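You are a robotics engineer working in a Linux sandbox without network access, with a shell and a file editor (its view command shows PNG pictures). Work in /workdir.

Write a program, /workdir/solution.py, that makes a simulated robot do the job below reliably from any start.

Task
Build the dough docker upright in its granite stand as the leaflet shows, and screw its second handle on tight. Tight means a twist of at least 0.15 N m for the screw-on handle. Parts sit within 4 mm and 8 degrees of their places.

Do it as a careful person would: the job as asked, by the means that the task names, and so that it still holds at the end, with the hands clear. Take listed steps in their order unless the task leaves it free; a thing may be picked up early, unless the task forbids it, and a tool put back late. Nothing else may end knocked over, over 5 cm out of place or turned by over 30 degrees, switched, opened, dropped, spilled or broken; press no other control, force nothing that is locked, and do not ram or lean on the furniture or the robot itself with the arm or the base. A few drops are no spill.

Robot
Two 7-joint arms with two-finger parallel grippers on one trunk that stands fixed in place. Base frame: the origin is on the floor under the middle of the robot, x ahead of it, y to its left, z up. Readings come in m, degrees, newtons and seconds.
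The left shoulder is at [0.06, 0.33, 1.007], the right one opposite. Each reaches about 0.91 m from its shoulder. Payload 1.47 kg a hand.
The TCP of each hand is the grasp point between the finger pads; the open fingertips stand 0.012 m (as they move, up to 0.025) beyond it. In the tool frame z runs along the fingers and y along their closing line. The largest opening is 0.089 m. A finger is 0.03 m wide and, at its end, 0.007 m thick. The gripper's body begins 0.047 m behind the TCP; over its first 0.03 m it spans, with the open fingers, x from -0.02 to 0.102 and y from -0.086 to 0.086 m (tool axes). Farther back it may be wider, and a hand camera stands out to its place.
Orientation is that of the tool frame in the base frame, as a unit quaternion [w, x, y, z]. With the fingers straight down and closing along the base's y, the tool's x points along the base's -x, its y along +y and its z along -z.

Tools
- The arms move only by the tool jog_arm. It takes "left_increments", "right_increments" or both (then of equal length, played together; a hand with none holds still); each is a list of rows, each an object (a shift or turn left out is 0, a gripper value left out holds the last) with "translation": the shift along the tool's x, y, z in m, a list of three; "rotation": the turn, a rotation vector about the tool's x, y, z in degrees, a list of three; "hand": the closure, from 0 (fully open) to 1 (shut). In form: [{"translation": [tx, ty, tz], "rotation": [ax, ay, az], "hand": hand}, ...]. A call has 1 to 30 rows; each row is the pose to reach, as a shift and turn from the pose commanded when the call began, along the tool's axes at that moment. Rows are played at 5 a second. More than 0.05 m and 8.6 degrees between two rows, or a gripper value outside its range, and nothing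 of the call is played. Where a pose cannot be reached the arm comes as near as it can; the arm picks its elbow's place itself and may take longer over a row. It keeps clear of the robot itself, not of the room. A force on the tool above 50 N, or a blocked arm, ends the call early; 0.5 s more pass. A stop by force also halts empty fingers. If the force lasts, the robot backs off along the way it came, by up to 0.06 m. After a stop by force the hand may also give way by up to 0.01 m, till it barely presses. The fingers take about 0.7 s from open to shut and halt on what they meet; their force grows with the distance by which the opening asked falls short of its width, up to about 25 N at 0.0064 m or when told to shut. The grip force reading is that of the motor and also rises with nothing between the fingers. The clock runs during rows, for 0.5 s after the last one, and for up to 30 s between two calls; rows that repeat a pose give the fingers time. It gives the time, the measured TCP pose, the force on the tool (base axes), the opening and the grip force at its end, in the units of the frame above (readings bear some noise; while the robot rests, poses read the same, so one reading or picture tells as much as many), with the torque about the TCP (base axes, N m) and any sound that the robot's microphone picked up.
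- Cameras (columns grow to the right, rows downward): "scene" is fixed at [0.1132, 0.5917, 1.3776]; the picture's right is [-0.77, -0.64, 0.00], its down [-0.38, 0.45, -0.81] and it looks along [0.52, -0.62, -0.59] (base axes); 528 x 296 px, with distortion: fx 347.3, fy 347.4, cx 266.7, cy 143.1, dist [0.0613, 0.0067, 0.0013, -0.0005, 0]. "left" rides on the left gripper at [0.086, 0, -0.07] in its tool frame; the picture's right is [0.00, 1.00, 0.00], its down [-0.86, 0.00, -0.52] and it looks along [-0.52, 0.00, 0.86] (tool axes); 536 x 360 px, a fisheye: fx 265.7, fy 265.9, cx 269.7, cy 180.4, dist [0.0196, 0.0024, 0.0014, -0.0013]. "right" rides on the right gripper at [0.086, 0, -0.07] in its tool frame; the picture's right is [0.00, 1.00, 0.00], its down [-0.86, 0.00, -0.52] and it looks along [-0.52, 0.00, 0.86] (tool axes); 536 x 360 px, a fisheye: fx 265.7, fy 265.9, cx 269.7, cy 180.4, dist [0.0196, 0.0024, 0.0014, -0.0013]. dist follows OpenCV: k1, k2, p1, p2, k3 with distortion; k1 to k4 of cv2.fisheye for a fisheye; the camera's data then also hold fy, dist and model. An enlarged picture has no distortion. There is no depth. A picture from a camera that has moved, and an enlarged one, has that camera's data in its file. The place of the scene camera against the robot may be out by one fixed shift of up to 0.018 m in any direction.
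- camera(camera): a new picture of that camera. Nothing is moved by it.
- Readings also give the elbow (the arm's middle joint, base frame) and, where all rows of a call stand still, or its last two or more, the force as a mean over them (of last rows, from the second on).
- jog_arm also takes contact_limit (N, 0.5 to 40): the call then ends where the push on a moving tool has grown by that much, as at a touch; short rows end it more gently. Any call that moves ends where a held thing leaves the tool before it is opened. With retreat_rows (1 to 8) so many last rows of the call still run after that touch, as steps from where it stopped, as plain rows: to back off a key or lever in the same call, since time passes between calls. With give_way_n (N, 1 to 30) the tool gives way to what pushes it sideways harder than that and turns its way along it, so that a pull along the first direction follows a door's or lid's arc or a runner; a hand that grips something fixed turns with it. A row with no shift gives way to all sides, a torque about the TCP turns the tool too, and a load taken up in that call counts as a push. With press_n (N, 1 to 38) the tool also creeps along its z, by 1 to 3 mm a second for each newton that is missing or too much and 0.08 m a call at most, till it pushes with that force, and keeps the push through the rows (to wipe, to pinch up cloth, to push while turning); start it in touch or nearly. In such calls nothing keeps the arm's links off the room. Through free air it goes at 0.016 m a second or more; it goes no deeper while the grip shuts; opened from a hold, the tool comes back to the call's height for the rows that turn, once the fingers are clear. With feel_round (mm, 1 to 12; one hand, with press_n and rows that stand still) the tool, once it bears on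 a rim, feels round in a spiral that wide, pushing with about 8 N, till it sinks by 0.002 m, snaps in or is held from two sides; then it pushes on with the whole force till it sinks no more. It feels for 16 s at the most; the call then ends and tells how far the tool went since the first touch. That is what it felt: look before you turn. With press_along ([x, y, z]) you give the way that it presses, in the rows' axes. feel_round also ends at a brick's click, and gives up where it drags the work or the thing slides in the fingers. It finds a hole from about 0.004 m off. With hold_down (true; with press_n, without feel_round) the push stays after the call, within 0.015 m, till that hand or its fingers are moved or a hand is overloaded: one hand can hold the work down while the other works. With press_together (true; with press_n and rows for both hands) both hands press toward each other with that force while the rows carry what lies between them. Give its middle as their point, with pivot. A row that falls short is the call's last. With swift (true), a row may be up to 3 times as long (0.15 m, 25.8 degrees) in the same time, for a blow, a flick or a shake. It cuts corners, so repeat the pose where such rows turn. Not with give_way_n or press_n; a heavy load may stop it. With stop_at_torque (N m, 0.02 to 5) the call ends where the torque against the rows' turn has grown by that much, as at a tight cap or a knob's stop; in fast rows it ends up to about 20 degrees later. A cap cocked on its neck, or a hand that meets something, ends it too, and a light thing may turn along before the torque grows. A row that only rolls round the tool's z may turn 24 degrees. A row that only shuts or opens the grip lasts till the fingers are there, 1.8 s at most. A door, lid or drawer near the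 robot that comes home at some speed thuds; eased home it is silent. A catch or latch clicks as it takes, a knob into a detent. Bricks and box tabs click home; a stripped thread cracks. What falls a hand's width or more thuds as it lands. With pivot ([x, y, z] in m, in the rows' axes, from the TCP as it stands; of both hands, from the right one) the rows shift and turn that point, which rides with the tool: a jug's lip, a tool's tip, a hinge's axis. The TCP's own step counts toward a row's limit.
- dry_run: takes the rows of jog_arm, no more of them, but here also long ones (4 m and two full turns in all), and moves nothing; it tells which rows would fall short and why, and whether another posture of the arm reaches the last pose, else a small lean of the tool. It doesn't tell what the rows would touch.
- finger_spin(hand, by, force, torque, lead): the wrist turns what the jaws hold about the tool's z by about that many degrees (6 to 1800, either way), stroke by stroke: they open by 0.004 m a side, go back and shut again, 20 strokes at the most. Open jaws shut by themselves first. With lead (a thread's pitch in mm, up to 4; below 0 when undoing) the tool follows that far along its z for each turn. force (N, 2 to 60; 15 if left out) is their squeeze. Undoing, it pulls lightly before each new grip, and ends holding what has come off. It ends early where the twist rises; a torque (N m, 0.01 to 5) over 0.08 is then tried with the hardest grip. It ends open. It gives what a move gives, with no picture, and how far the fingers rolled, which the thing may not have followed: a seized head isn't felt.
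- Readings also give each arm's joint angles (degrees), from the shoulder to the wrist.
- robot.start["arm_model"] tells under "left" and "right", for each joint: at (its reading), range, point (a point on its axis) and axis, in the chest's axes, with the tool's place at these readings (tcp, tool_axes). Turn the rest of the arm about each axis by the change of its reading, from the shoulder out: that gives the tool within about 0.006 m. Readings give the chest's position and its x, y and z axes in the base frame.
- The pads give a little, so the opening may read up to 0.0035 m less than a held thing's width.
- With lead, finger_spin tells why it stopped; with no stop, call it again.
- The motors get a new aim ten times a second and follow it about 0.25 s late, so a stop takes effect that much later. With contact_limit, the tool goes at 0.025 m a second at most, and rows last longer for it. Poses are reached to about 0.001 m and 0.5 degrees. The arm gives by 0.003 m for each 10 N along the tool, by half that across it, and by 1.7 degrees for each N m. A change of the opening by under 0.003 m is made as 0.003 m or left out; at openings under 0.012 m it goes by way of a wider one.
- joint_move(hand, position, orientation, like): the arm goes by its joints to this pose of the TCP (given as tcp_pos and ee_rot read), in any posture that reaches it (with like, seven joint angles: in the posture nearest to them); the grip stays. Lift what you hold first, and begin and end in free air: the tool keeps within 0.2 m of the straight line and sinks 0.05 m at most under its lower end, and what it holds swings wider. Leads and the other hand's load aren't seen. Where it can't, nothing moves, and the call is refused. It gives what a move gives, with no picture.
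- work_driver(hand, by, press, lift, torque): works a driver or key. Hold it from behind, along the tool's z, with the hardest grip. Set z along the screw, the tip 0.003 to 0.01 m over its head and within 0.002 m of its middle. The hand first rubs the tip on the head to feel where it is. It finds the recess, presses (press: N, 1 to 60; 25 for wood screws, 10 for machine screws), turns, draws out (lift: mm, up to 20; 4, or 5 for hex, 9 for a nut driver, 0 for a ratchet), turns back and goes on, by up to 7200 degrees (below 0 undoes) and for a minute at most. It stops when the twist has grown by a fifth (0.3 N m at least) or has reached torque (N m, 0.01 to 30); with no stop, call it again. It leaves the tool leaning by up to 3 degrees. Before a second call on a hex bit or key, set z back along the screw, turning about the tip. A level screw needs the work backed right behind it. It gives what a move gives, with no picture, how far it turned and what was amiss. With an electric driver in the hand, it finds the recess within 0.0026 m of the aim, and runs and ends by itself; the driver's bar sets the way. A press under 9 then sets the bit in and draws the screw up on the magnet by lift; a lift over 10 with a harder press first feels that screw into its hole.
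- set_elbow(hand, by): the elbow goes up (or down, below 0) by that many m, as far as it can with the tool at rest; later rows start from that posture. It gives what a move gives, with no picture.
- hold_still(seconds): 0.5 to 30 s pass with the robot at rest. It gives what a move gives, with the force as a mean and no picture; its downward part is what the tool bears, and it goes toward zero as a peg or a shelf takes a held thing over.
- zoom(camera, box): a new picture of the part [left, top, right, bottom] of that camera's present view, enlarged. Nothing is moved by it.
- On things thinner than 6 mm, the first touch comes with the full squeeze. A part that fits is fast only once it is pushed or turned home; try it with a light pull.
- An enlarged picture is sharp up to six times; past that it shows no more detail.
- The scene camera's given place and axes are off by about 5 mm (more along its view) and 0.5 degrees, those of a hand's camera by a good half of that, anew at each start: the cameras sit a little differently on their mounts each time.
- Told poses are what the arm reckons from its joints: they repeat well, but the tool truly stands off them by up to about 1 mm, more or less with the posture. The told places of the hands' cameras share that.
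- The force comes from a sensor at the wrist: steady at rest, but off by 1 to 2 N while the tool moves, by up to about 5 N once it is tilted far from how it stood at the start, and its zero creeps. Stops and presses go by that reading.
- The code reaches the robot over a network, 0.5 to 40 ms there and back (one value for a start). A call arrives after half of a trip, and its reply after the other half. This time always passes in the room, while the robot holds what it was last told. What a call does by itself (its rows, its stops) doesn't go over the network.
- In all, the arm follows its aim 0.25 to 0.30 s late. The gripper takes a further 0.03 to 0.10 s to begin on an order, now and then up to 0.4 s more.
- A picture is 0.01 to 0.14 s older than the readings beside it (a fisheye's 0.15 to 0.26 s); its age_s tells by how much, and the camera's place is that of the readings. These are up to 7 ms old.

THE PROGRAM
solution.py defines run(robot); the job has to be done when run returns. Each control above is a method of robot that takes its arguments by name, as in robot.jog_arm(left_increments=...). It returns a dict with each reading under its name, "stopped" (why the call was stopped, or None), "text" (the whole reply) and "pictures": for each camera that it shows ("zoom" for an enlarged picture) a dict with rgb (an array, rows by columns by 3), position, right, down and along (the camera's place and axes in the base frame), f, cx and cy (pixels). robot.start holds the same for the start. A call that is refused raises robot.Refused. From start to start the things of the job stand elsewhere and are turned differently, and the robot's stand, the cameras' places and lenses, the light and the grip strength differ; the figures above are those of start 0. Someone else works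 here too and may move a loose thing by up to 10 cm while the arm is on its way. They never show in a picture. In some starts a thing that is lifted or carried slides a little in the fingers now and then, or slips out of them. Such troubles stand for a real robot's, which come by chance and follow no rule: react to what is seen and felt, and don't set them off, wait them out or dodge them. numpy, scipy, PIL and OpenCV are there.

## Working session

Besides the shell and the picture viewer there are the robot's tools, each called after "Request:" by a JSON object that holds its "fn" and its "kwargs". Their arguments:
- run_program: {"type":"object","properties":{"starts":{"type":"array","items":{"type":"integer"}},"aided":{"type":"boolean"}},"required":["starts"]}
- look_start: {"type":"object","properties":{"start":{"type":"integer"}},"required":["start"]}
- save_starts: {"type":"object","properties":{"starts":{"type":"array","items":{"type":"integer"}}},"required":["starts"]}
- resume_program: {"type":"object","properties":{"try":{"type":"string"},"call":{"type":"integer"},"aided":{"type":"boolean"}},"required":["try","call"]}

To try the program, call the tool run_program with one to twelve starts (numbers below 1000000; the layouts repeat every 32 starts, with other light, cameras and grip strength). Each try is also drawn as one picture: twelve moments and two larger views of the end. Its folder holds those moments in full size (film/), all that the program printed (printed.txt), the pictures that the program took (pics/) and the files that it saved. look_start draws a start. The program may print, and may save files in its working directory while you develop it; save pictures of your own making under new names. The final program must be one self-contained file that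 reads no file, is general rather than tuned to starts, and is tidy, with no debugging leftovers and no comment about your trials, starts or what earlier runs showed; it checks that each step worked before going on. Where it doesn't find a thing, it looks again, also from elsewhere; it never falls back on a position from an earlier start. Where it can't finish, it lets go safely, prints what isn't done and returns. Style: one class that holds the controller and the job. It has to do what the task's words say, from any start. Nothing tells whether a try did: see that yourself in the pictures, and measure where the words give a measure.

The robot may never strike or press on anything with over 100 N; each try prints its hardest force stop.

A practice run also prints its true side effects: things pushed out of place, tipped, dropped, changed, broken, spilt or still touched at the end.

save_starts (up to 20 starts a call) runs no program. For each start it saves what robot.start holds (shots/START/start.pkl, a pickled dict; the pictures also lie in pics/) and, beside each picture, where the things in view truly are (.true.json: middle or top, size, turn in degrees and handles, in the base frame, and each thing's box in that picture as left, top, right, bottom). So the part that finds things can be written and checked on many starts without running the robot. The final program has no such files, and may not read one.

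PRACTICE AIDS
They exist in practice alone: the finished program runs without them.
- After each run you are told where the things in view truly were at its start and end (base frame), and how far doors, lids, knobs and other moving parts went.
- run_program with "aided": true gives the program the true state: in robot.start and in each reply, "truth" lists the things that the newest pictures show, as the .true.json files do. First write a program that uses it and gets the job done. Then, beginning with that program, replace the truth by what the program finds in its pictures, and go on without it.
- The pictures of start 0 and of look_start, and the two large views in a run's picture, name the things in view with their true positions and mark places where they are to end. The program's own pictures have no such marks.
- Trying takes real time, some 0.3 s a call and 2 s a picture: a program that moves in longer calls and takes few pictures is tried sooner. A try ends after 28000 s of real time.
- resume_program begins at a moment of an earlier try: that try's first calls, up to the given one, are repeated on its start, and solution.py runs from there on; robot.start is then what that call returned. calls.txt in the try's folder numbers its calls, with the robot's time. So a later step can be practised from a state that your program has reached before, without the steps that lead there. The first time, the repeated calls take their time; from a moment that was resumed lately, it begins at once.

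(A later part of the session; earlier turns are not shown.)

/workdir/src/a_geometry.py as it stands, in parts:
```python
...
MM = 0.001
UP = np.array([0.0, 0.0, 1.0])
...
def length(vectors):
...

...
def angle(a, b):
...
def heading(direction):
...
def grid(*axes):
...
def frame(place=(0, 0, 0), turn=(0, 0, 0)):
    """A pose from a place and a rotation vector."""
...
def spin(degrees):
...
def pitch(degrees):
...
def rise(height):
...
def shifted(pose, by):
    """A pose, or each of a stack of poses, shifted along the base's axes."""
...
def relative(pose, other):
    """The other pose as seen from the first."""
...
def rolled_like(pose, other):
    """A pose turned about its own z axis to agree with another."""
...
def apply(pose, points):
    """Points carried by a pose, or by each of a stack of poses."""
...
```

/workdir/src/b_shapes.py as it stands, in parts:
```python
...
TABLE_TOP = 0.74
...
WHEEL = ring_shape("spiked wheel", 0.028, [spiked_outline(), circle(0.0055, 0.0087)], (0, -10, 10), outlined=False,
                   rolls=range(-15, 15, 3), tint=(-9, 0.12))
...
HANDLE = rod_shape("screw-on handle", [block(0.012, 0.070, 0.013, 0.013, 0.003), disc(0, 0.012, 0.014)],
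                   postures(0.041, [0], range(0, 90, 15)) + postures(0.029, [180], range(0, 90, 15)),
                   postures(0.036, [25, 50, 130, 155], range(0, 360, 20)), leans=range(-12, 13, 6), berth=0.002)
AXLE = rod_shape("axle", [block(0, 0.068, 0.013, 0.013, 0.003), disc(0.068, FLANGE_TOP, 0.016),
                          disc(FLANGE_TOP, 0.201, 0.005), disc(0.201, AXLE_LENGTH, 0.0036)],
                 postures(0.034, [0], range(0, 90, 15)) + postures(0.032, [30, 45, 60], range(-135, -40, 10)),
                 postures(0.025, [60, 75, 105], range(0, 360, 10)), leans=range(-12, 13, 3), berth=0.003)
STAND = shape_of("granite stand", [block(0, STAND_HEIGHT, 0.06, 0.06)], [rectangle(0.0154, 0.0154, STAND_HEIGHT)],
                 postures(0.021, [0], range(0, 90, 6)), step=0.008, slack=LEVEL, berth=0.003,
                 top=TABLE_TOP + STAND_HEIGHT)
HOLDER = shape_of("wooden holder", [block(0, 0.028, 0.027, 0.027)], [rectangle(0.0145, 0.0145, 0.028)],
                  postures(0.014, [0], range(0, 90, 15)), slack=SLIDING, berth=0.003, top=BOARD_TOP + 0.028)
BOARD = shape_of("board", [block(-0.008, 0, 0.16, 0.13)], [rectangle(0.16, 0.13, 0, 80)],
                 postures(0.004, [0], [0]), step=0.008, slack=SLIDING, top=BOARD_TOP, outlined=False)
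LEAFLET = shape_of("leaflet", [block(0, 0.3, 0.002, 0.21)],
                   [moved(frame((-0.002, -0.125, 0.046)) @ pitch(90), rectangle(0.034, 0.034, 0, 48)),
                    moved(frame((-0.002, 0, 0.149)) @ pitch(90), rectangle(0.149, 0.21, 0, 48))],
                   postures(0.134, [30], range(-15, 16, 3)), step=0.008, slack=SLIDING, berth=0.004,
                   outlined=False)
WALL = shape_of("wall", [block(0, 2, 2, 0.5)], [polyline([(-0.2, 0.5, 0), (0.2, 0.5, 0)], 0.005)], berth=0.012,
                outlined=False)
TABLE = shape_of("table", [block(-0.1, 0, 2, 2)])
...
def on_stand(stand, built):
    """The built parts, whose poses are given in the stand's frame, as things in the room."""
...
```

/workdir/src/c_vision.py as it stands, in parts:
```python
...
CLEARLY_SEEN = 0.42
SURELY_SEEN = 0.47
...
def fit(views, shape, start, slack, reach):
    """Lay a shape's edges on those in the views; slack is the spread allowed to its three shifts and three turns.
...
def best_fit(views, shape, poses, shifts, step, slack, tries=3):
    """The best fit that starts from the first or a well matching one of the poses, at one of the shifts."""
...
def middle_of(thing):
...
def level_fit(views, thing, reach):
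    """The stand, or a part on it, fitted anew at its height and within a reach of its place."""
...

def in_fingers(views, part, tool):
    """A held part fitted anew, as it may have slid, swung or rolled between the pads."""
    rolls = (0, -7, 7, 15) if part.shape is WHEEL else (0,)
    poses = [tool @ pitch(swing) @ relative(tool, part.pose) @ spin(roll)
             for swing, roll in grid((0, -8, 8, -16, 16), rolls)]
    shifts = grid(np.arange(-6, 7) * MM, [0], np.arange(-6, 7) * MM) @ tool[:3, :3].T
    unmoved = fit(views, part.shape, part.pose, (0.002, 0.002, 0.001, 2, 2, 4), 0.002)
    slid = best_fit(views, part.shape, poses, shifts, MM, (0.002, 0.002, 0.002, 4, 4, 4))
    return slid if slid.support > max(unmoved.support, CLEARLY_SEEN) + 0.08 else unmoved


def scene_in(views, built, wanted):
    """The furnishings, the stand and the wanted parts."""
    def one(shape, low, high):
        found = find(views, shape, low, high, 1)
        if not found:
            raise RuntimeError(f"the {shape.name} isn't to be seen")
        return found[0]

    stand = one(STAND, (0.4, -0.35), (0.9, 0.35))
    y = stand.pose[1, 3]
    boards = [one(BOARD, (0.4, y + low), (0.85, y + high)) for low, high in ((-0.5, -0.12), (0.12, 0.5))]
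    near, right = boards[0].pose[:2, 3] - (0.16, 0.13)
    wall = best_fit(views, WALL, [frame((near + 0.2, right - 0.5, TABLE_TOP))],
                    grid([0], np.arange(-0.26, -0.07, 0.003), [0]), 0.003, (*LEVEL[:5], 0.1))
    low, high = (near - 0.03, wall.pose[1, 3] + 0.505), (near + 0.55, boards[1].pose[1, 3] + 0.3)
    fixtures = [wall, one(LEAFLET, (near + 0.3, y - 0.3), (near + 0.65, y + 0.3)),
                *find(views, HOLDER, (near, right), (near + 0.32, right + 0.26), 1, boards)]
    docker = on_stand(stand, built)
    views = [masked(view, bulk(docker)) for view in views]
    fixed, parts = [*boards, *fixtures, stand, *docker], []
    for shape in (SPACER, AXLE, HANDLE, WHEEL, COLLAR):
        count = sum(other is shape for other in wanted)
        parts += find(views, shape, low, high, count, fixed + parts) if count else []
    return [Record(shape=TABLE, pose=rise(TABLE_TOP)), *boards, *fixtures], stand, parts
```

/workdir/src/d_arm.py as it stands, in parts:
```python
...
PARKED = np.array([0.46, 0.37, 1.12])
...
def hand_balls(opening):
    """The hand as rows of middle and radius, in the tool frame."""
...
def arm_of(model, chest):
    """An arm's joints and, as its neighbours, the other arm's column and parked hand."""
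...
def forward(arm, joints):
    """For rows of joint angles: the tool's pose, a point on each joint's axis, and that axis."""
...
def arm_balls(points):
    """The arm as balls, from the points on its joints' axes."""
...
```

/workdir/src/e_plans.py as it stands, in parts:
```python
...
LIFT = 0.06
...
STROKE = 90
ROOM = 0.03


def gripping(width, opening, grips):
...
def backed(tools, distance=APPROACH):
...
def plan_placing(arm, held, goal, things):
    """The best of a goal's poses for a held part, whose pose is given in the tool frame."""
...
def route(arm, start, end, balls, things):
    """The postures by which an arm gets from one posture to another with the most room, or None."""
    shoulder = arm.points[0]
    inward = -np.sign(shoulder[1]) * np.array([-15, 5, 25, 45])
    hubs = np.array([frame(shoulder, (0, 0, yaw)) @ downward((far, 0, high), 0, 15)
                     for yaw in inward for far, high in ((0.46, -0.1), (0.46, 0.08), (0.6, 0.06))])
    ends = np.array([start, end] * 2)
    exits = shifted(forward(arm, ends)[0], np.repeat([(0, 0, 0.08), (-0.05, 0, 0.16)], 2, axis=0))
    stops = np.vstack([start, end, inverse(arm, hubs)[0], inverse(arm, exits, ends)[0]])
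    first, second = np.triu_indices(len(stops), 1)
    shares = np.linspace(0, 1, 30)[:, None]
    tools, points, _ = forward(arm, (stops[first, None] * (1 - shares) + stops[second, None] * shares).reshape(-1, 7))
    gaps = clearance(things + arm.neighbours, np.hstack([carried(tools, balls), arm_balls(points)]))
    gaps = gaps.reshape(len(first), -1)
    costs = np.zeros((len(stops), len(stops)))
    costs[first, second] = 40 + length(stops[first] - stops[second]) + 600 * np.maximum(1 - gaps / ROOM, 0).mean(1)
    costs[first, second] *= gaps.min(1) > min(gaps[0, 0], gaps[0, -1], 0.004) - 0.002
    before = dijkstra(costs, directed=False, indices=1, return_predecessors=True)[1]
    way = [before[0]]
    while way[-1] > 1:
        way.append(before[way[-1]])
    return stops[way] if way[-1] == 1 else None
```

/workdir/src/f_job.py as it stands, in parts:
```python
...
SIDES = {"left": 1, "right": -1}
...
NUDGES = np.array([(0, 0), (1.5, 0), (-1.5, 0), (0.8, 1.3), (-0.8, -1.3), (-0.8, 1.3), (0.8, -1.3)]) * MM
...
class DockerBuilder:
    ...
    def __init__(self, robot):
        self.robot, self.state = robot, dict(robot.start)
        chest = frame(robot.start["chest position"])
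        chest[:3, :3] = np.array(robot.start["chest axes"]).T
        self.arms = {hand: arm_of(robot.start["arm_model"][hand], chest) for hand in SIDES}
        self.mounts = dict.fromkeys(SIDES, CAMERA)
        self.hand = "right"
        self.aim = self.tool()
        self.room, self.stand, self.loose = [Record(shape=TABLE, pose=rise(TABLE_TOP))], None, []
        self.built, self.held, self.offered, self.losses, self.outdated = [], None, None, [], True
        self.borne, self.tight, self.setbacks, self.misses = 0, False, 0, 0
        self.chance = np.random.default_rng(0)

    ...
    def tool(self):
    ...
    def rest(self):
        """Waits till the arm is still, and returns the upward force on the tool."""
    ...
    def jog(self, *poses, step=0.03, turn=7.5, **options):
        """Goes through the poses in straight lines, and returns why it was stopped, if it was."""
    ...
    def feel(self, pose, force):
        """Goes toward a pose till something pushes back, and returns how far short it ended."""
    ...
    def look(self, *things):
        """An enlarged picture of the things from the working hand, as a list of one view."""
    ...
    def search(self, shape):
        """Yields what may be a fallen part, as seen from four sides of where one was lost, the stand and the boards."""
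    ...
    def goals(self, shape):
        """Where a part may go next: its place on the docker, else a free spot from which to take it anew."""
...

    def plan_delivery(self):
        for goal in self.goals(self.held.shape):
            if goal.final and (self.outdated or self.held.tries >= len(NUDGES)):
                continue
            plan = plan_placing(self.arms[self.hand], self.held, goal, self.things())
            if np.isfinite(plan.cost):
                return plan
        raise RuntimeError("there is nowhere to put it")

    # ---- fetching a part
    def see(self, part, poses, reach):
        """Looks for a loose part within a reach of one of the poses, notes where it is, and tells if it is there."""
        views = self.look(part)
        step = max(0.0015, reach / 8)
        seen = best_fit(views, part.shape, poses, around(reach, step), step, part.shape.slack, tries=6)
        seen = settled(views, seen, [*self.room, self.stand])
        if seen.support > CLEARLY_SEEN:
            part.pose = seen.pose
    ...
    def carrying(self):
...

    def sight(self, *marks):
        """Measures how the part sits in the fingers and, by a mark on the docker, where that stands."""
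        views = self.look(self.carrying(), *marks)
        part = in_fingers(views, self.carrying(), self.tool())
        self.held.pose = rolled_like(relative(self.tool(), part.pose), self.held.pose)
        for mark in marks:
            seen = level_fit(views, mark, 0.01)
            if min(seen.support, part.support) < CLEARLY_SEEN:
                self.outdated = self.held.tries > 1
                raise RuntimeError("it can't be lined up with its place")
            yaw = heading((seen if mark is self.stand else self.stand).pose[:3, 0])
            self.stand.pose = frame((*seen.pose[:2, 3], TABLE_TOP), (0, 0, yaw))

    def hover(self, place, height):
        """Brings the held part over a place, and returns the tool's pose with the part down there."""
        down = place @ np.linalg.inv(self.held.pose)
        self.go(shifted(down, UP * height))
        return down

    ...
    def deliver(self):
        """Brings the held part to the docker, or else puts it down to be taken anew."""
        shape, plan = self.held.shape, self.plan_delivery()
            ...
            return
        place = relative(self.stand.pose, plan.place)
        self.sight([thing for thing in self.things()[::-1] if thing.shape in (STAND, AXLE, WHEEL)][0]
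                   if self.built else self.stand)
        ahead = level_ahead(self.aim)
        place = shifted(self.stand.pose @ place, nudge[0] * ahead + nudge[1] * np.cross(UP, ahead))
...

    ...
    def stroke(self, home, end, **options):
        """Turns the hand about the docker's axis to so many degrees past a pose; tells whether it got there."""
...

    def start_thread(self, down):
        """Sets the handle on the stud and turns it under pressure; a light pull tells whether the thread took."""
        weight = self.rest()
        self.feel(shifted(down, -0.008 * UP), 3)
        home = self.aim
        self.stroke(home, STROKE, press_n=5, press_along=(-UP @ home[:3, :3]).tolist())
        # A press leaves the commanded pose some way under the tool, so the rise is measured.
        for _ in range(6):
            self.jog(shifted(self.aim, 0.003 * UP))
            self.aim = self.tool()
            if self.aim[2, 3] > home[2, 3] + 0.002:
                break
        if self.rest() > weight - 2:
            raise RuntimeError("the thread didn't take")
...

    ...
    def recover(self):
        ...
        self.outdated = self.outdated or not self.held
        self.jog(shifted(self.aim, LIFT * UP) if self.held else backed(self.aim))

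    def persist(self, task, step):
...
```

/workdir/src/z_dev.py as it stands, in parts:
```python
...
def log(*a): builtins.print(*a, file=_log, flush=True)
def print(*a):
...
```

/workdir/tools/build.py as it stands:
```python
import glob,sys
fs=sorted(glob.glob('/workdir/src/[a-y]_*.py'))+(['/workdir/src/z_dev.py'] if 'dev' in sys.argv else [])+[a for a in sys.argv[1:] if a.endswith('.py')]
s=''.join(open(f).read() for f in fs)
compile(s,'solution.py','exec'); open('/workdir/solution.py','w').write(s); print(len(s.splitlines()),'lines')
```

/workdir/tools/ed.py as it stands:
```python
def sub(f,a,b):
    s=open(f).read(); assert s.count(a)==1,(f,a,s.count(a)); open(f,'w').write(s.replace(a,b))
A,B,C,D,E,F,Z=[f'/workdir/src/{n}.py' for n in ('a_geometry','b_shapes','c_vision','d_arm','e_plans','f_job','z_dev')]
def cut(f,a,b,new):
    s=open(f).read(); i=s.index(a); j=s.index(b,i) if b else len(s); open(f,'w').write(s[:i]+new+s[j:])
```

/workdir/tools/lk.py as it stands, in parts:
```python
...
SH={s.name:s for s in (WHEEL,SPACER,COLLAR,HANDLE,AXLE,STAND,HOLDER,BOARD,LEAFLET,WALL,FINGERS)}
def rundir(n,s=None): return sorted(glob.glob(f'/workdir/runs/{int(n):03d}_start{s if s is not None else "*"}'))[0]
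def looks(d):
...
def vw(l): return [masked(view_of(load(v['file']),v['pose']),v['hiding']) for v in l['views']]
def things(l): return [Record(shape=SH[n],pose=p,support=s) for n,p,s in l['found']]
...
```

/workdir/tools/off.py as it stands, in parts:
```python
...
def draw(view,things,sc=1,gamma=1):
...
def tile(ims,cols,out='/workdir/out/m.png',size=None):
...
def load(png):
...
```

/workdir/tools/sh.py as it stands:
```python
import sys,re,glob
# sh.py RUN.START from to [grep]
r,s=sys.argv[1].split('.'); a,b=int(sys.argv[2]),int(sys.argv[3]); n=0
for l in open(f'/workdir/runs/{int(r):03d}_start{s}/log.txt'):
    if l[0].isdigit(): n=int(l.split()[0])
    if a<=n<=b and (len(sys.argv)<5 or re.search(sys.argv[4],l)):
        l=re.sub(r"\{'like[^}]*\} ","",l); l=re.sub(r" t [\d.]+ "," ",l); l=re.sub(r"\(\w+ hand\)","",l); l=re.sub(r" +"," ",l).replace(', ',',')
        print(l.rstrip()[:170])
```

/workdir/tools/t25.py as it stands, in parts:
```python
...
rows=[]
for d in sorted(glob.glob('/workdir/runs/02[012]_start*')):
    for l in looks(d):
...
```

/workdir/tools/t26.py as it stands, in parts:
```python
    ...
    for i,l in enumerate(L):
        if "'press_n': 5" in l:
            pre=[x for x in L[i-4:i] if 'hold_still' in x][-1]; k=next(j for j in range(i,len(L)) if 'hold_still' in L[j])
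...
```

```bash
cd /workdir && python tools/sh.py 22.64 386 402 | cut -c1-200; grep -h "REFUSED" runs/02*/log.txt | cut -c1-200; python tools/sh.py 22.65 452 462 | cut -c1-200
```

```text
386 joint_move l [0.5263,0.0591,0.822] q [19,28,1,108,37,56,55] w 0.0888 F [-1.2,0.6,2.0] Tz 0.15
387 hold_still l {} [0.5264,0.0593,0.822] q [19,28,1,108,37,56,55] w 0.0888 F [-0.97,0.95,1.89] Tz 0.13
388 zoom left {'box': [203,110,336,243]}
 best_fit screw-on handle [0.502 0.0146 0.7536] sup 0.78 tilt 92.2 hd -138.6
 settled screw-on handle [0.5024 0.0153 0.7541] sup 0.77 tilt 92.0 hd -145.8
389 jog_arm l {'n': 1,'hand': 0.48} [0.5266,0.0595,0.822] q [19,28,1,107,38,56,55] w 0.046 F [-1.2,0.8,2.1] Tz 0.17
390 jog_arm l {'n': 1} [0.5197,0.0471,0.796] q [19,31,2,108,40,53,53] w 0.046 F [-0.8,0.8,1.8] Tz 0.14
391 jog_arm l {'contact_limit': 5,'n': 8} [0.5125,0.0328,0.7701] q [20,34,3,108,41,50,52] w 0.046 F [-1.1,0.9,1.9] Tz 0.16
392 jog_arm l {'n': 1,'hand': 0.85} [0.5126,0.0329,0.7701] q [20,34,3,108,41,50,52] w 0.026 F [-1.0,1.1,1.9] Tz 0.14
393 jog_arm l {'n': 2} [0.5178,0.0435,0.8296] q [19,27,2,108,38,56,56] w 0.026 F [-0.8,0.7,1.4] Tz 0.14
 > plan_delivery final False cost 0.30 place [ 0.5052 -0.0601 0.74 ] q [ 51. 31. -0. 138. 24. -50. -5.] cpu 0.4
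394 joint_move REFUSED joint_move was refused: it found no way there; nothing moved
PRINT screw-on handle: joint_move was refused: it found no way there; nothing moved
395 jog_arm l {'n': 3} [0.5175,0.0432,0.8891] q [19,21,1,106,36,63,61] w 0.026 F [-0.9,1.1,1.0] Tz 0.15
 > plan_delivery final False cost 0.30 place [ 0.5052 -0.0601 0.74 ] q [ 51. 31. -0. 138. 24. -50. -5.] cpu 0.4
396 joint_move REFUSED joint_move was refused: it found no way there; nothing moved
PRINT screw-on handle: joint_move was refused: it found no way there; nothing moved
397 jog_arm l {'n': 2} [0.5179,0.0431,0.9501] q [19,17,1,102,34,70,65] w 0.026 F [-0.9,0.9,1.4] Tz 0.15
 > plan_delivery final False cost 0.30 place [ 0.5052 -0.0601 0.74 ] q [ 51. 31. -0. 138. 24. -50. -5.] cpu 0.4
398 joint_move l [0.4907,-0.0518,0.8531] q [51,30,1,138,25,-50,-6] w 0.026 F [-2.5,2.5,-4.2] Tz -0.18
399 hold_still l {} [0.4908,-0.0518,0.8529] q [51,30,1,138,25,-50,-6] w 0.026 F [-2.48,2.56,-4.04] Tz -0.19
400 zoom left {'box': [201,165,340,304]}
 in_fingers screw-on handle [ 0.5049 -0.0599 0.8328] sup 0.82 tilt 1.2 hd -30.1
401 jog_arm l {'n': 1} [0.4909,-0.052,0.8529] q [51,30,1,138,25,-48,-6] w 0.026 F [-2.4,2.4,-3.9] Tz -0.17
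402 jog_arm l {'contact_limit': 2.5,'n': 16} [0.4913,-0.0525,0.7958] q [50,41,1,134,22,-55,-3] w 0.026 F [-2.5,2.7,-3.2] Tz -0.17 STOP stopped in row 16 : the force on th
45 joint_move REFUSED joint_move was refused: it found no way there; nothing moved
47 joint_move REFUSED joint_move was refused: it found no way there; nothing moved
1134 joint_move REFUSED joint_move was refused: it found no way there; nothing moved
394 joint_move REFUSED joint_move was refused: it found no way there; nothing moved
396 joint_move REFUSED joint_move was refused: it found no way there; nothing moved
456 joint_move REFUSED joint_move was refused: it found no way there; nothing moved
458 joint_move REFUSED joint_move was refused: it found no way there; nothing moved
452 jog_arm r {'n': 1} [0.4325,0.0299,0.7964] q [52,24,2,118,-47,46,-59] w 0.0455 F [-0.1,0.4,-0.2] Tz -0.04
453 jog_arm r {'contact_limit': 5,'n': 8} [0.4457,0.0211,0.7704] q [53,28,-1,118,-49,42,-58] w 0.0455 F [0.0,0.5,0.0] Tz -0.05
454 jog_arm r {'n': 1,'hand': 0.85} [0.4457,0.021,0.7703] q [53,28,-1,118,-49,42,-58] w 0.0259 F [0.1,0.4,0.2] Tz -0.05
455 jog_arm r {'n': 2} [0.4368,0.0268,0.8299] q [53,20,1,118,-44,48,-64] w 0.0259 F [0.1,0.4,-0.8] Tz -0.06
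 > plan_delivery final False cost 0.62 place [0.47 0.0455 0.74 ] q [ 55. 25. -0. 146. 27. -52. -5.] cpu 0.4
456 joint_move REFUSED joint_move was refused: it found no way there; nothing moved
PRINT screw-on handle: joint_move was refused: it found no way there; nothing moved
457 jog_arm r {'n': 2} [0.4365,0.0266,0.8895] q [52,14,3,117,-40,55,-70] w 0.0259 F [0.3,0.4,-0.9] Tz -0.07
 > plan_delivery final False cost 0.62 place [0.47 0.0455 0.74 ] q [ 55. 25. -0. 146. 27. -52. -5.] cpu 0.4
458 joint_move REFUSED joint_move was refused: it found no way there; nothing moved
PRINT screw-on handle: joint_move was refused: it found no way there; nothing moved
459 jog_arm r {'n': 2} [0.4369,0.0261,0.9496] q [52,9,4,113,-37,62,-75] w 0.0259 F [0.0,0.3,-1.4] Tz -0.05
 > plan_delivery final False cost 0.62 place [0.47 0.0455 0.74 ] q [ 55. 25. -0. 146. 27. -52. -5.] cpu 0.4
460 joint_move r [0.4555,0.0364,0.8645] q [54,26,1,146,27,-52,-5] w 0.0259 F [-0.3,0.0,-0.4] Tz -0.03
461 hold_still r {} [0.4553,0.037,0.8649] q [54,25,1,146,27,-52,-5] w 0.0259 F [-0.36,-0.09,-0.4] Tz -0.02
462 zoom right {'box': [207,178,336,307]}
 in_fingers screw-on handle [0.4697 0.0457 0.8327] sup 0.73 tilt 0.9 hd 29.7
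```

```bash
cd /workdir/tools && cat > /tmp/e2.py <<'EOF'
from ed import *
cut(C,'def in_fingers','def scene_in','''def in_fingers(views, part, tool):
    """A held part fitted anew. That it has slid between the pads, or even swung, takes a clearly better fit."""
    rolls = (0, -7, 7, 15) if part.shape is WHEEL else (0,)
    shifts = grid(np.arange(-6, 7) * MM, [0], np.arange(-6, 7) * MM) @ tool[:3, :3].T
    best = fit(views, part.shape, part.pose, (0.002, 0.002, 0.001, 2, 2, 4), 0.002)
    for swings, margin in (((0,), 0.13), ((-8, 8, -16, 16), 0.25)):
        poses = [tool @ pitch(swing) @ relative(tool, part.pose) @ spin(roll) for swing, roll in grid(swings, rolls)]
        other = best_fit(views, part.shape, poses, shifts, MM, (0.002, 0.002, 0.002, 4, 4, 4))
        best = other if other.support > max(best.support + margin, SURELY_SEEN) else best
    return best


''')
cut(F,'    def start_thread','        # A press leaves','''    def start_thread(self, down):
        """Sets the handle on the stud and turns it under pressure; a light pull tells whether the thread took.

        The force reading depends on the arm's posture, so the free handle is weighed in that of the pull."""
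        above = self.aim
        self.stroke(above, STROKE)
        weight = self.rest()
        self.stroke(above, 0)
        if self.feel(shifted(down, -0.009 * UP), 3) < 0.003:
            raise RuntimeError("it missed the stud")
        home = self.aim
        self.stroke(home, STROKE, press_n=5, press_along=(-UP @ home[:3, :3]).tolist())
''')
cut(F,'    def sight','    def hover','''    def sight(self, *marks):
        """Measures how the part sits in the fingers and, by the first mark that shows, where the docker stands."""
        views = self.look(self.carrying(), *marks[:1])
        part = in_fingers(views, self.carrying(), self.tool())
        self.held.pose = rolled_like(relative(self.tool(), part.pose), self.held.pose)
        for mark in marks:
            seen = level_fit(views, mark, 0.01)
            if min(seen.support, part.support) > CLEARLY_SEEN:
                yaw = heading((seen if mark is self.stand else self.stand).pose[:3, 0])
                self.stand.pose = frame((*seen.pose[:2, 3], TABLE_TOP), (0, 0, yaw))
                return
        if marks:
            self.outdated = self.held.tries > 1
            raise RuntimeError("it can't be lined up with its place")

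''')
sub(F,'''        self.sight([thing for thing in self.things()[::-1] if thing.shape in (STAND, AXLE, WHEEL)][0]
                   if self.built else self.stand)
''','''        topmost = [self.stand, *on_stand(self.stand, self.built)][::-1][:2]
        self.sight(*sorted(topmost, key=lambda mark: mark.shape is not WHEEL))
''')
cut(F,'    def plan_delivery','    # ---- fetching','''    def plan_delivery(self):
        """Plans to bring the held part to the docker or to a free spot, which comes first once that has failed."""
        afresh = self.outdated or self.held.tries >= len(NUDGES)
        for goal in sorted(self.goals(self.held.shape), key=lambda goal: goal.final and afresh):
            plan = plan_placing(self.arms[self.hand], self.held, goal, self.things())
            if np.isfinite(plan.cost):
                return plan
        raise RuntimeError("there is nowhere to put it")

''')
sub(F,'''        self.jog(shifted(self.aim, LIFT * UP) if self.held else backed(self.aim))
''','''        headroom = np.clip(PARKED[2] - self.aim[2, 3], 0, LIFT)
        self.jog(shifted(self.aim, headroom * UP) if self.held else backed(self.aim))
''')
sub(E,'''    gaps = gaps.reshape(len(first), -1)
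''','''    gaps, heights = gaps.reshape(len(first), -1), tools[:, 2, 3].reshape(len(first), -1)
''')
sub(E,'''    before = dijkstra''','''    costs[first, second] *= heights.min(1) > heights[:, [0, -1]].min(1) - SAG
    before = dijkstra''')
sub(E,'''ROOM = 0.03
''','''ROOM = 0.03
SAG = 0.04
''')
EOF
PYTHONPATH=. python /tmp/e2.py && cat > t27.py <<'EOF'
from lk import *
n=0
for d in sorted(glob.glob('/workdir/runs/02[012]_start*')):
    for l in looks(d):
        if l['kind']!='in_fingers' or l['views'][0]['file'] is None: continue
        name,pose=l['args'][0]; tool=l['args'][1]; sh=SH[name]
        old=things(l)[0]; moved_=angle(old.pose[:3,2],pose[:3,2])>4 or length(middle_of(old)-apply(pose,sh.middle))>0.0035
        if not moved_ and sh is not HANDLE and old.support>0.55: continue
        r=in_fingers(vw(l),Record(shape=sh,pose=pose),tool); n+=1
        dd=length(middle_of(r)-middle_of(old))*1000
        if moved_ or dd>0.3:
            print(d.split('/')[-1].replace('_start','.')[1:],l['n'],name.split()[-1],'old %.2f sw %.0f | new %.2f sw %.0f'%(old.support,angle(old.pose[:3,2],pose[:3,2]),r.support,angle(r.pose[:3,2],pose[:3,2])),((middle_of(r)-apply(pose,sh.middle))@tool[:3,:3]*1000).round(0),'diff %.1f'%dd)
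print(n)
EOF
timeout 570 python t27.py
```

```text
20.1 47 axle old 0.55 sw 1 | new 0.56 sw 0 [0. 0. 0.] diff 1.0
20.1 450 handle old 0.67 sw 1 | new 0.64 sw 1 [-0.  0.  0.] diff 0.8
20.12 402 handle old 0.80 sw 1 | new 0.78 sw 0 [-0. -0.  0.] diff 0.6
20.13 229 spacer old 0.79 sw 4 | new 0.78 sw 1 [ 2. -0.  1.] diff 0.7
20.13 418 handle old 0.85 sw 1 | new 0.83 sw 1 [-1.  0. -0.] diff 0.6
20.13 505 handle old 0.66 sw 1 | new 0.65 sw 1 [-0.  0.  0.] diff 0.6
20.14 570 handle old 0.79 sw 1 | new 0.63 sw 3 [-1.  1. -0.] diff 7.5
20.15 432 handle old 0.79 sw 1 | new 0.78 sw 1 [-0.  0.  0.] diff 1.0
20.2 518 handle old 0.82 sw 0 | new 0.77 sw 1 [-0.  0. -0.] diff 3.0
20.3 310 spacer old 0.81 sw 2 | new 0.81 sw 1 [-4.  0.  0.] diff 0.1
20.5 376 handle old 0.75 sw 1 | new 0.79 sw 1 [ 0. -0.  0.] diff 0.5
20.7 60 axle old 0.50 sw 0 | new 0.55 sw 0 [-1.  0. -0.] diff 0.7
20.7 89 wheel old 0.39 sw 1 | new 0.71 sw 3 [ 1. -1.  1.] diff 0.8
20.7 93 wheel old 0.45 sw 0 | new 0.71 sw 3 [-1.  0.  1.] diff 0.9
20.8 377 handle old 0.73 sw 0 | new 0.77 sw 1 [-1.  0.  2.] diff 0.3
20.8 396 handle old 0.78 sw 1 | new 0.72 sw 0 [-0.  0.  0.] diff 2.5
20.9 413 handle old 0.77 sw 3 | new 0.81 sw 2 [-2.  0. -1.] diff 0.7
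20.9 435 handle old 0.78 sw 1 | new 0.76 sw 1 [-1. -0. -0.] diff 0.4
21.34 106 wheel old 0.68 sw 9 | new 0.63 sw 7 [-0.  0.  2.] diff 1.0
21.34 481 wheel old 0.38 sw 1 | new 0.67 sw 2 [-0. -0.  2.] diff 1.7
21.46 567 wheel old 0.37 sw 1 | new 0.66 sw 1 [ 1.  0. -0.] diff 1.2
21.46 768 handle old 0.86 sw 16 | new 0.68 sw 1 [-0. -0. -0.] diff 8.8
22.40 312 wheel old 0.65 sw 5 | new 0.65 sw 4 [0. 1. 1.] diff 1.6
22.43 425 handle old 0.89 sw 16 | new 0.78 sw 1 [-0.  0. -0.] diff 8.8
22.43 445 handle old 0.82 sw 16 | new 0.74 sw 0 [-0.  0.  0.] diff 10.2
22.43 499 handle old 0.80 sw 0 | new 0.71 sw 1 [-1.  0. -0.] diff 2.8
22.43 520 handle old 0.85 sw 16 | new 0.69 sw 0 [0. 0. 0.] diff 9.4
22.43 593 handle old 0.88 sw 16 | new 0.73 sw 0 [0. 0. 0.] diff 8.9
22.47 452 handle old 0.88 sw 16 | new 0.76 sw 0 [-1.  0. -0.] diff 10.5
22.47 489 handle old 0.89 sw 16 | new 0.79 sw 1 [-0.  0. -0.] diff 11.1
22.47 523 handle old 0.93 sw 8 | new 0.79 sw 1 [ 0. -0.  0.] diff 4.7
22.47 556 handle old 0.87 sw 16 | new 0.73 sw 1 [-0.  0.  0.] diff 10.4
22.47 571 handle old 0.85 sw 0 | new 0.77 sw 0 [-0. -0.  1.] diff 2.2
22.47 590 handle old 0.85 sw 16 | new 0.75 sw 1 [0. 0. 0.] diff 10.8
22.66 134 spacer old 0.81 sw 4 | new 0.81 sw 3 [-3. -0. -1.] diff 0.4
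22.66 424 handle old 0.73 sw 1 | new 0.62 sw 1 [1. 1. 0.] diff 1.3
22.67 402 collar old 0.65 sw 5 | new 0.54 sw 0 [-1.  0. -1.] diff 5.5
22.67 426 handle old 0.69 sw 1 | new 0.59 sw 1 [ 0.  0. -1.] diff 2.9
22.67 447 handle old 0.95 sw 8 | new 0.85 sw 0 [-0.  0. -0.] diff 4.6
22.73 93 spacer old 0.83 sw 7 | new 0.82 sw 5 [-1.  0. -2.] diff 0.7
22.73 413 handle old 0.82 sw 1 | new 0.82 sw 1 [3. 0. 6.] diff 0.0
22.74 385 handle old 0.79 sw 6 | new 0.74 sw 1 [-5.  0.  6.] diff 13.1
106
```

```bash
cd /workdir/tools && cat t17.py | head -30; cat > t28.py <<'EOF'
from lk import *
import re
st=pickle.load(open('/workdir/shots/0/start.pkl','rb'))
chest=frame(st['chest position']); arms={h[0]:arm_of(st['arm_model'][h],chest) for h in SIDES}
for d in sorted(glob.glob('/workdir/runs/02[012]_start*')):
    L=open(d+'/log.txt').read().split('\n')
    w=[float(re.findall(r'-?\d+\.\d+',l)[1])+0.5 for l in L if 'scene_in wall' in l]
    best=(9,);scr=None
    for l in L:
        m=re.search(r'^(\d+) (\w+) ([lr]) .* q (\[[^\]]*\])',l)
        if not m: continue
        if "'press_n': 5" in l: scr=m.group(3)+m.group(4).replace(' ','')
        if m.group(3)=='r':
            q=np.array([eval(m.group(4))],float); b=arm_balls(forward(arms['r'],q)[1])[0]
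            best=min(best,(round(float((b[:,1]-b[:,3]).min()-w[0]),3),m.group(1),m.group(2),m.group(4).replace(' ','')))
    print(d.split('/')[-1].replace('_start','.')[1:],'wall %.2f'%w[0],*best,'screw',scr)
EOF
python t28.py
```

```text
from t14 import *
def builder(run,s,idx,n):
    L=looks(rundir(run,s)); l=[l for l in L if l['kind']=='scene_in'][idx]; T=things(l)
    class R: start=pickle.load(open(f'/workdir/shots/{s}/start.pkl','rb'))
    b=DockerBuilder(R); b.room=[Record(shape=TABLE,pose=rise(TABLE_TOP))]+[t for t in T if t.shape in (BOARD,WALL,LEAFLET,HOLDER)]
    b.stand=[t for t in T if t.shape is STAND][0]; b.loose=[t for t in T if t.shape in (HANDLE,COLLAR,SPACER,AXLE,WHEEL)]; b.built=builtlist(n)
    return b,L,l
def trial(b,p):
    t0=time.time()
    for hand,arm in b.arms.items():
        tools,c,j=plan_look(arm,p,b.things(but=p)); i=c.argmin(); e=(tools[i]@CAMERA)[:3,3]-middle_of(p)
        print('  look',hand,'%.2f'%c[i],'slant %.0f dist %.2f'%(angle(e,p.pose[:3,2]),length(e)),j[i].round())
    for g in GRIPS[p.shape.name]:
        r=b.plan_pick(p,g)
        print('  pick',g.width,r and (r.hand,round(r.cost,2),'tilt %.0f'%angle(r.grip[:3,2],-UP),r.joints.round()))
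        if r:
            b.hand=r.hand; b.held=r.held; b.outdated=False; lo=b.loose; b.loose=[x for x in lo if x is not p]; d=b.plan_delivery(); b.loose=lo; b.held=None; print('    final',d.final,d.place[:3,3].round(3)); break
    P={hand:plan_drag(arm,p,b.things(but=p)) for hand,arm in b.arms.items()}
    hand,d=min(P.items(),key=lambda o:o[1].cost)
    print('  drag',hand,round(d.cost,2),d.start[:3,3].round(3),(d.end[:3,3]-d.start[:3,3]).round(3),'tilt %.0f'%angle(d.start[:3,2],-UP),d.joints.round(),'%.0fs'%(time.time()-t0))
if __name__=='__main__':
  for s,place,k in ((3,(0.66,-0.055),slice(3,4)),(7,(0.51,0.03),slice(None))):
    b,L,l=builder(20,s,-3,13); b.loose=[t for t in b.loose if t.shape is not WHEEL]; V=[masked(v,bulk(on_stand(b.stand,b.built))) for v in vw(l)]
    for v in V:
        t0=time.time(); f=find([v],WHEEL,np.array(place)-0.14,np.array(place)+0.14,2,b.things(),fallen=True)
        print(s,[(middle_of(t).round(3).tolist(),round(t.support,2),round(angle(t.pose[:3,2],UP))) for t in f],'%.0fs'%(time.time()-t0))
        for t in f:
            if length(middle_of(t)[:2]-place)<0.012 and t.support>0.5: p=t
    b.loose.append(p); trial(b,p)
20.1 wall -0.59 0.047 201 joint_move [-20,19,0,119,27,37,-4] screw l[16,40,18,55,-3,83,-64]
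20.12 wall -0.64 0.075 260 joint_move [-30,10,4,129,21,43,-105] screw l[25,37,18,57,0,88,-93]
20.13 wall -0.60 0.045 7 jog_arm [122,-37,-88,82,-37,97,-151] screw l[12,38,25,61,1,72,-57]
20.14 wall -0.74 0.061 418 joint_move [-28,54,2,55,-2,72,-86] screw r[23,27,-13,72,6,82,92]
20.15 wall -0.60 0.081 7 jog_arm [58,-27,-21,119,-9,87,-140] screw l[-1,47,36,55,-2,65,-54]
20.2 wall -0.64 0.087 264 joint_move [-25,12,2,127,22,42,-100] screw l[18,36,22,64,4,71,-59]
20.3 wall -0.69 0.085 304 jog_arm [-25,39,3,92,16,42,-66] screw None
20.4 wall -0.55 0.051 299 joint_move [-12,1,-4,137,23,41,-92] screw r[52,34,-12,65,-13,83,94]
20.5 wall -0.54 0.043 7 jog_arm [83,-20,-47,108,-14,86,-142] screw r[52,40,-21,58,-5,74,64]
20.7 wall -0.54 0.059 7 jog_arm [59,-20,-20,113,-7,86,-139] screw None
20.8 wall -0.59 0.019 7 jog_arm [77,-36,-42,117,-23,91,-140] screw r[48,37,-21,62,-5,73,63]
20.9 wall -0.55 0.039 7 jog_arm [83,-21,-47,108,-15,86,-142] screw l[8,41,18,52,-3,83,-59]
21.32 wall -0.69 0.055 248 joint_move [-36,13,-1,127,29,42,-18] screw r[36,43,-16,51,2,83,65]
21.33 wall -0.59 0.039 7 jog_arm [81,-31,-45,113,-21,89,-140] screw l[15,39,19,55,-3,82,-63]
21.34 wall -0.65 0.072 7 jog_arm [78,-36,-42,117,-24,91,-140] screw l[17,36,24,66,4,69,-58]
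21.35 wall -0.69 0.084 353 joint_move [-23,36,0,92,18,45,-67] screw None
21.36 wall -0.55 0.026 7 jog_arm [82,-24,-47,110,-17,87,-141] screw None
21.37 wall -0.54 0.039 7 jog_arm [59,-24,-21,116,-8,86,-140] screw None
21.38 wall -0.59 0.026 7 jog_arm [98,-35,-58,107,-29,93,-137] screw None
21.39 wall -0.55 0.084 117 joint_move [5,-2,-16,143,20,43,-116] screw None
21.41 wall -0.54 0.037 7 jog_arm [64,-22,-34,112,-12,86,-148] screw None
21.42 wall -0.59 0.039 163 hold_still [-19,20,-1,116,21,42,6] screw l[14,38,24,61,5,78,-74]
21.45 wall -0.59 0.066 931 joint_move [-28,51,31,138,-30,-71,-23] screw None
21.46 wall -0.74 0.021 673 jog_arm [-43,35,11,81,6,75,61] screw r[24,27,-13,72,6,81,92]
22.40 wall -0.59 0.074 365 joint_move [-16,5,-3,131,22,44,-95] screw r[48,36,-20,64,-7,72,64]
22.43 wall -0.59 0.082 326 joint_move [-16,12,0,124,-1,50,86] screw l[-5,44,37,64,-2,58,-51]
22.44 wall -0.65 0.049 7 jog_arm [76,-41,-41,119,-25,94,-139] screw l[24,36,18,59,-1,86,-94]
22.47 wall -0.59 0.057 302 joint_move [-18,11,-3,129,32,41,-105] screw r[53,51,-38,55,7,59,46]
22.64 wall -0.70 0.076 168 joint_move [-35,11,0,129,24,40,-3] screw r[36,43,-16,51,2,83,65]
22.65 wall -0.59 0.017 7 jog_arm [78,-36,-43,116,-23,91,-140] screw l[7,35,24,66,5,73,-68]
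22.66 wall -0.65 0.058 33 joint_move [-52,43,41,147,-13,-75,-27] screw l[17,37,24,63,3,72,-58]
22.67 wall -0.70 0.04 347 joint_move [-26,52,2,62,12,73,-119] screw r[36,38,-20,60,-4,75,66]
22.73 wall -0.54 0.048 347 joint_move [-11,30,0,103,21,37,19] screw l[1,41,22,56,6,81,-78]
22.74 wall -0.59 0.04 260 joint_move [-20,19,-1,119,28,38,-6] screw l[14,37,22,62,6,77,-74]
22.77 wall -0.59 0.019 7 jog_arm [78,-36,-43,116,-24,91,-140] screw l[12,39,24,61,2,72,-58]
22.78 wall -0.75 0.028 381 jog_arm [-32,52,0,68,23,62,7] screw None
```

```bash
cd /workdir/tools && python sh.py 22.74 372 392 | cut -c1-190 && python sh.py 20.14 568 574 | cut -c1-190; cat > t29.py <<'EOF'
from lk import *
ims=[]
for a in sys.argv[1:]:
    r,n=a.split(':'); l=[l for l in looks(rundir(*r.split('.'))) if l['n']==int(n) and l['kind']=='in_fingers'][0]
    name,pose=l['args'][0]; tool=l['args'][1]; sh=SH[name]; v=vw(l)
    for t in (things(l)[0],in_fingers(v,Record(shape=sh,pose=pose),tool)):
        im=draw(v[0],[t],gamma=0.7); cv2.putText(im,a+' %.2f'%t.support,(5,25),0,0.8,(0,255,255),2); ims.append(im)
tile(ims,4,size=400)
EOF
python t29.py 20.14:570 22.74:385 22.73:413 20.8:396
```

```text
372 zoom right {'box': [214,106,345,236]}
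 best_fit screw-on handle [ 0.6981 -0.2293 0.7611] sup 0.58 tilt 88.7 hd -66.9
 settled screw-on handle [ 0.6986 -0.2294 0.7626] sup 0.55 tilt 88.0 hd -79.9
 > plan_pick screw-on handle w 0.026 right cost 2.48 tilt 80 at [-0.0146 0. 0.0596] cpu 7.9
373 joint_move r [0.7208,-0.254,0.838] q [5,53,-1,58,7,75,53] w 0.0888 F [0.0,-0.2,0.1] Tz -0.02
374 hold_still r {} [0.7207,-0.2535,0.838] q [5,53,-1,58,7,74,53] w 0.0888 F [0.02,-0.22,0.07] Tz -0.02
375 zoom right {'box': [195,128,340,274]}
 best_fit screw-on handle [ 0.6971 -0.2286 0.7603] sup 0.79 tilt 91.5 hd 117.0
 settled screw-on handle [ 0.6978 -0.2296 0.7616] sup 0.69 tilt 90.4 hd 127.4
376 jog_arm r {'n': 1,'hand': 0.48} [0.7207,-0.2535,0.838] q [5,53,-1,58,7,75,53] w 0.0459 F [-0.1,-0.2,0.2] Tz -0.01
377 jog_arm r {'n': 2} [0.7168,-0.2524,0.8055] q [4,56,0,59,8,73,53] w 0.0459 F [0.0,-0.6,0.3] Tz -0.02
378 jog_arm r {'contact_limit': 5,'n': 8} [0.7132,-0.2491,0.7759] q [5,57,0,62,9,69,53] w 0.0459 F [0.1,-0.5,0.1] Tz -0.02
379 jog_arm r {'n': 1,'hand': 0.85} [0.7135,-0.249,0.7763] q [5,57,0,62,9,69,53] w 0.0259 F [0.5,-0.4,0.3] Tz -0.03
380 jog_arm r {'n': 2} [0.7158,-0.2516,0.8358] q [4,53,0,58,8,76,53] w 0.0259 F [0.1,-0.9,-0.8] Tz -0.02
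 > plan_delivery final False cost 1.31 place [0.6306 0.1257 0.74 ] q [ 59. 67. 0. 57. -83. 83. 124.] cpu 0.4
381 joint_move r [0.6036,-0.0767,1.0672] q [23,12,2,90,0,63,0] w 0.0259 F [0.0,-0.2,-0.9] Tz 0.0
382 joint_move r [0.4852,0.0938,1.0667] q [43,12,2,90,0,63,0] w 0.0259 F [0.3,-0.5,-0.9] Tz 0.01
383 joint_move r [0.6177,0.1326,0.8581] q [59,67,-1,58,-81,82,124] w 0.0259 F [-0.5,-0.6,-1.3] Tz 0.09
384 hold_still r {} [0.6178,0.1325,0.8581] q [59,67,-1,57,-81,82,124] w 0.0259 F [-0.49,-0.6,-1.33] Tz 0.09
385 zoom right {'box': [188,184,346,342]}
 in_fingers screw-on handle [0.6288 0.1262 0.8374] sup 0.79 tilt 6.0 hd -29.6
386 jog_arm r {'n': 1} [0.6212,0.1305,0.8546] q [57,64,1,59,-78,79,122] w 0.0259 F [-0.6,-0.4,-1.1] Tz 0.08
387 jog_arm r {'contact_limit': 2.5,'n': 16} [0.6219,0.1305,0.8042] q [57,71,0,54,-78,78,124] w 0.0259 F [-0.3,-0.4,-0.5] Tz 0.08 STOP stopped in row 16 : the force on th
388 jog_arm r {'n': 1,'hand': 0.48} [0.6219,0.1305,0.8042] q [57,71,0,54,-78,78,124] w 0.0459 F [-0.4,-0.5,-0.5] Tz 0.08
389 jog_arm r {'n': 3} [0.5714,0.1595,0.8206] q [62,69,1,56,-76,83,124] w 0.0459 F [-0.2,-0.3,-0.5] Tz 0.04
390 joint_move r [0.5212,0.1593,0.9809] q [66,47,2,70,-74,89,118] w 0.0459 F [-0.4,-0.9,-0.7] Tz 0.12
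391 joint_move r [0.4597,-0.3703,1.1203] q [-6,-26,0,122,2,70,-7] w 0.0459 F [-0.1,0.0,-0.4] Tz -0.03
392 joint_move l [0.6637,0.1791,0.8857] q [9,38,0,76,14,72,64] w 0.0888 F [-0.1,-0.5,0.3] Tz 0.0
568 joint_move r [0.5441,-0.0331,0.864] q [33,27,0,143,3,-50,0] w 0.0259 F [0.6,0.5,0.1] Tz 0.0
569 hold_still r {} [0.544,-0.0333,0.864] q [33,27,0,143,3,-50,0] w 0.0259 F [1.07,0.61,0.05] Tz 0.01
570 zoom right {'box': [204,172,334,303]}
 in_fingers screw-on handle [ 0.5606 -0.0234 0.8251] sup 0.79 tilt 1.4 hd 30.6 ERR [-1.4 -0.4 -1.9] T2 Y-150.0
571 jog_arm r {'n': 1} [0.5444,-0.0328,0.8725] q [33,24,0,143,3,-46,-1] w 0.0259 F [1.0,-0.1,0.0] Tz 0.08
572 jog_arm r {'contact_limit': 2.5,'n': 16} [0.5442,-0.0328,0.8126] q [33,36,0,140,3,-55,0] w 0.0259 F [1.2,0.6,1.1] Tz 0.01 STOP stopped in row 16 : the force on the to
573 jog_arm r {'n': 1,'hand': 0.48} [0.5442,-0.0329,0.8126] q [33,37,0,140,3,-55,0] w 0.0464 F [1.0,0.5,0.7] Tz 0.01
574 jog_arm r {'n': 3} [0.4995,-0.0582,0.8433] q [33,27,0,152,4,-57,0] w 0.0459 F [0.8,0.3,0.6] Tz 0.03
```

View /workdir/out/m.png

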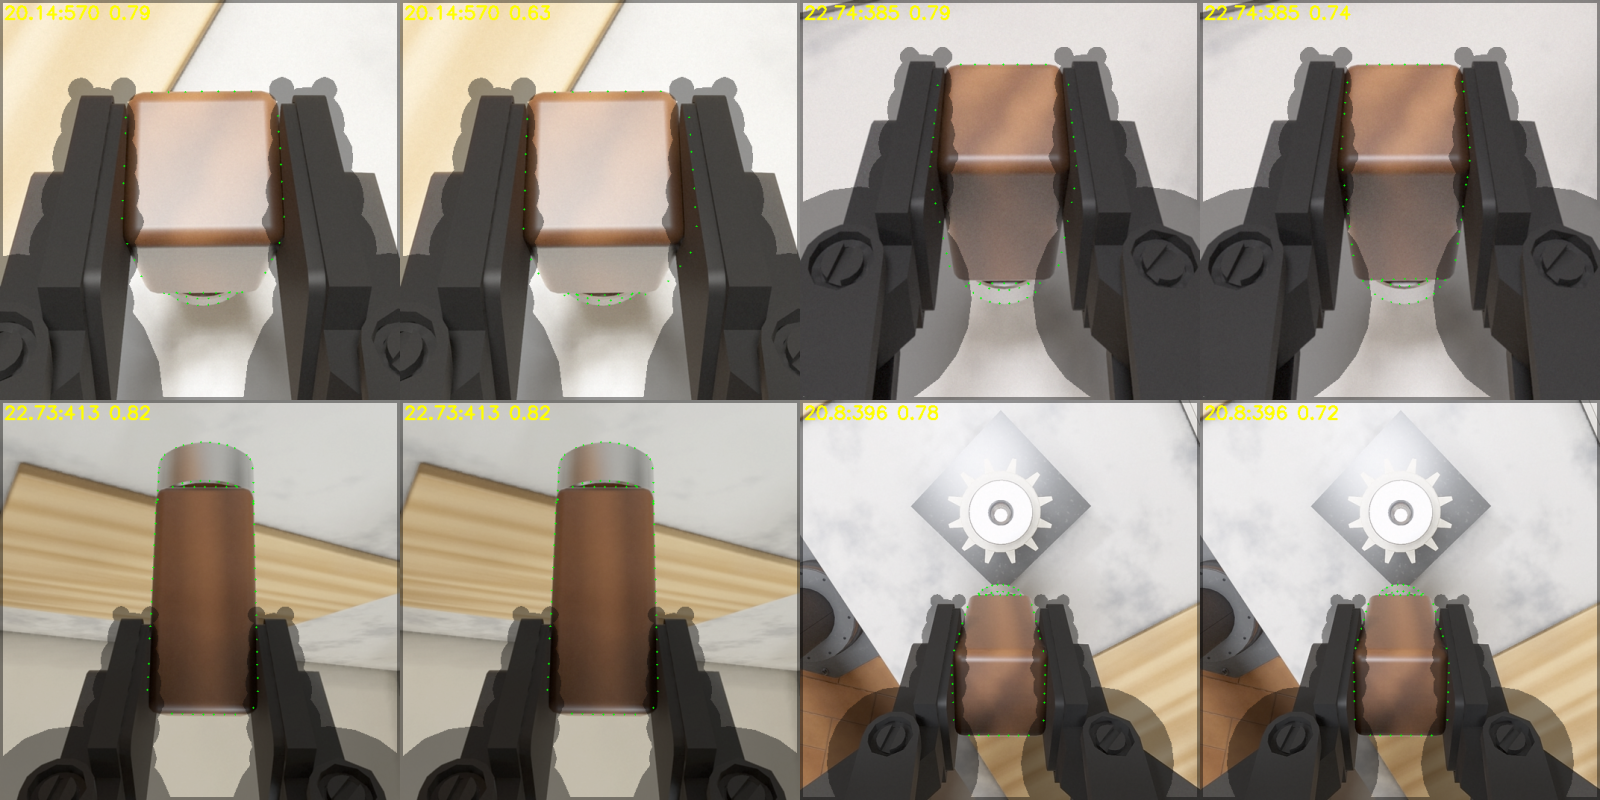

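```bash
cd /workdir/tools && cat > t30.py <<'EOF'
from lk import *
import re
# replay logged joint_move pairs through route(): count of None and of added stops
for r,s,qa,qb,h in ((22,64,[19,27,2,108,38,56,56],[51,31,0,138,24,-50,-5],'left'),(22,65,[53,20,1,118,-44,48,-64],[55,25,0,146,27,-52,-5],'right')):
    L=looks(rundir(r,s)); T=things([l for l in L if l['kind']=='scene_in'][0])
    st=pickle.load(open(f'/workdir/shots/{s%32}/start.pkl','rb')); arm=arm_of(st['arm_model'][h],frame(st['chest position']))
    th=[Record(shape=TABLE,pose=rise(TABLE_TOP))]+[t for t in T if t.shape in (BOARD,WALL,LEAFLET,HOLDER,STAND)]
    w=route(arm,np.array(qa,float),np.array(qb,float),hand_balls(0.026),th)
    print(s,w.round(),forward(arm,w)[0][:,:3,3].round(3))
    q=np.linspace(qa,qb,11); print(forward(arm,q)[0][:,2,3].round(3))
EOF
python t30.py; cd .. ; python tools/build.py dev; python tools/unused.py; awk 'length>120 {print FILENAME": "FNR": "length}' src/[a-f]*.py
```

```text
64 [[ 53.  16.  -0. 140.  33. -39. -14.]
 [ 51.  31.   0. 138.  24. -50.  -5.]] [[ 0.494 -0.052  0.933]
 [ 0.494 -0.052  0.853]]
[0.826 0.804 0.788 0.778 0.774 0.776 0.783 0.795 0.811 0.83  0.853]
65 [[ 58.   9.  -0. 147.  38. -40. -17.]
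 [ 55.  25.   0. 146.  27. -52.  -5.]] [[0.453 0.04  0.947]
 [0.453 0.04  0.867]]
[0.833 0.81  0.796 0.791 0.792 0.798 0.807 0.819 0.833 0.849 0.867]
1577 lines
unused method __init__
unused os
record fields unread []
self attrs unread set()
```

```bash
cd /workdir/tools && sed -i 's/^SAG = 0.04/SAG = 0.03/' ../src/e_plans.py && cat > t31.py <<'EOF'
from lk import *
import re,collections
C=collections.Counter()
for d in sorted(glob.glob('/workdir/runs/022_start*'))+sorted(glob.glob('/workdir/runs/021_start*'))[:3]:
    s=int(d.split('start')[-1]); T=things([l for l in looks(d) if l['kind']=='scene_in'][0])
    st=pickle.load(open(f'/workdir/shots/{s%32}/start.pkl','rb')); arms={h[0]:arm_of(st['arm_model'][h],frame(st['chest position'])) for h in SIDES}
    th=[Record(shape=TABLE,pose=rise(TABLE_TOP))]+[t for t in T if t.shape in (BOARD,WALL,LEAFLET,HOLDER,STAND)]
    last={}
    for l in open(d+'/log.txt'):
        m=re.search(r'^(\d+) (\w+) ([lr]) .* q (\[[^\]]*\])',l)
        if not m: continue
        h=m.group(3); q=np.array(eval(m.group(4)),float)
        if m.group(2)=='joint_move' and h in last:
            z=forward(arms[h],np.linspace(last[h],q,30))[0][:,2,3]; sag=min(z[0],z[-1])-z.min(); C['n']+=1
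            if sag>0.03:
                w=route(arms[h],last[h],q,hand_balls(0.05),th); C['sag']+=1; C['none' if w is None else len(w)]+=1
                if w is None or sag>0.04: print(s,m.group(1),'sag %.3f'%sag,None if w is None else len(w))
        last[h]=q
print(C)
EOF
timeout 500 python t31.py | tail -40
```

```text
40 70 sag 0.060 2
66 36 sag 0.058 2
73 369 sag 0.042 2
78 504 sag 0.047 2
Counter({'n': 1938, 'sag': 9, 2: 9})
```

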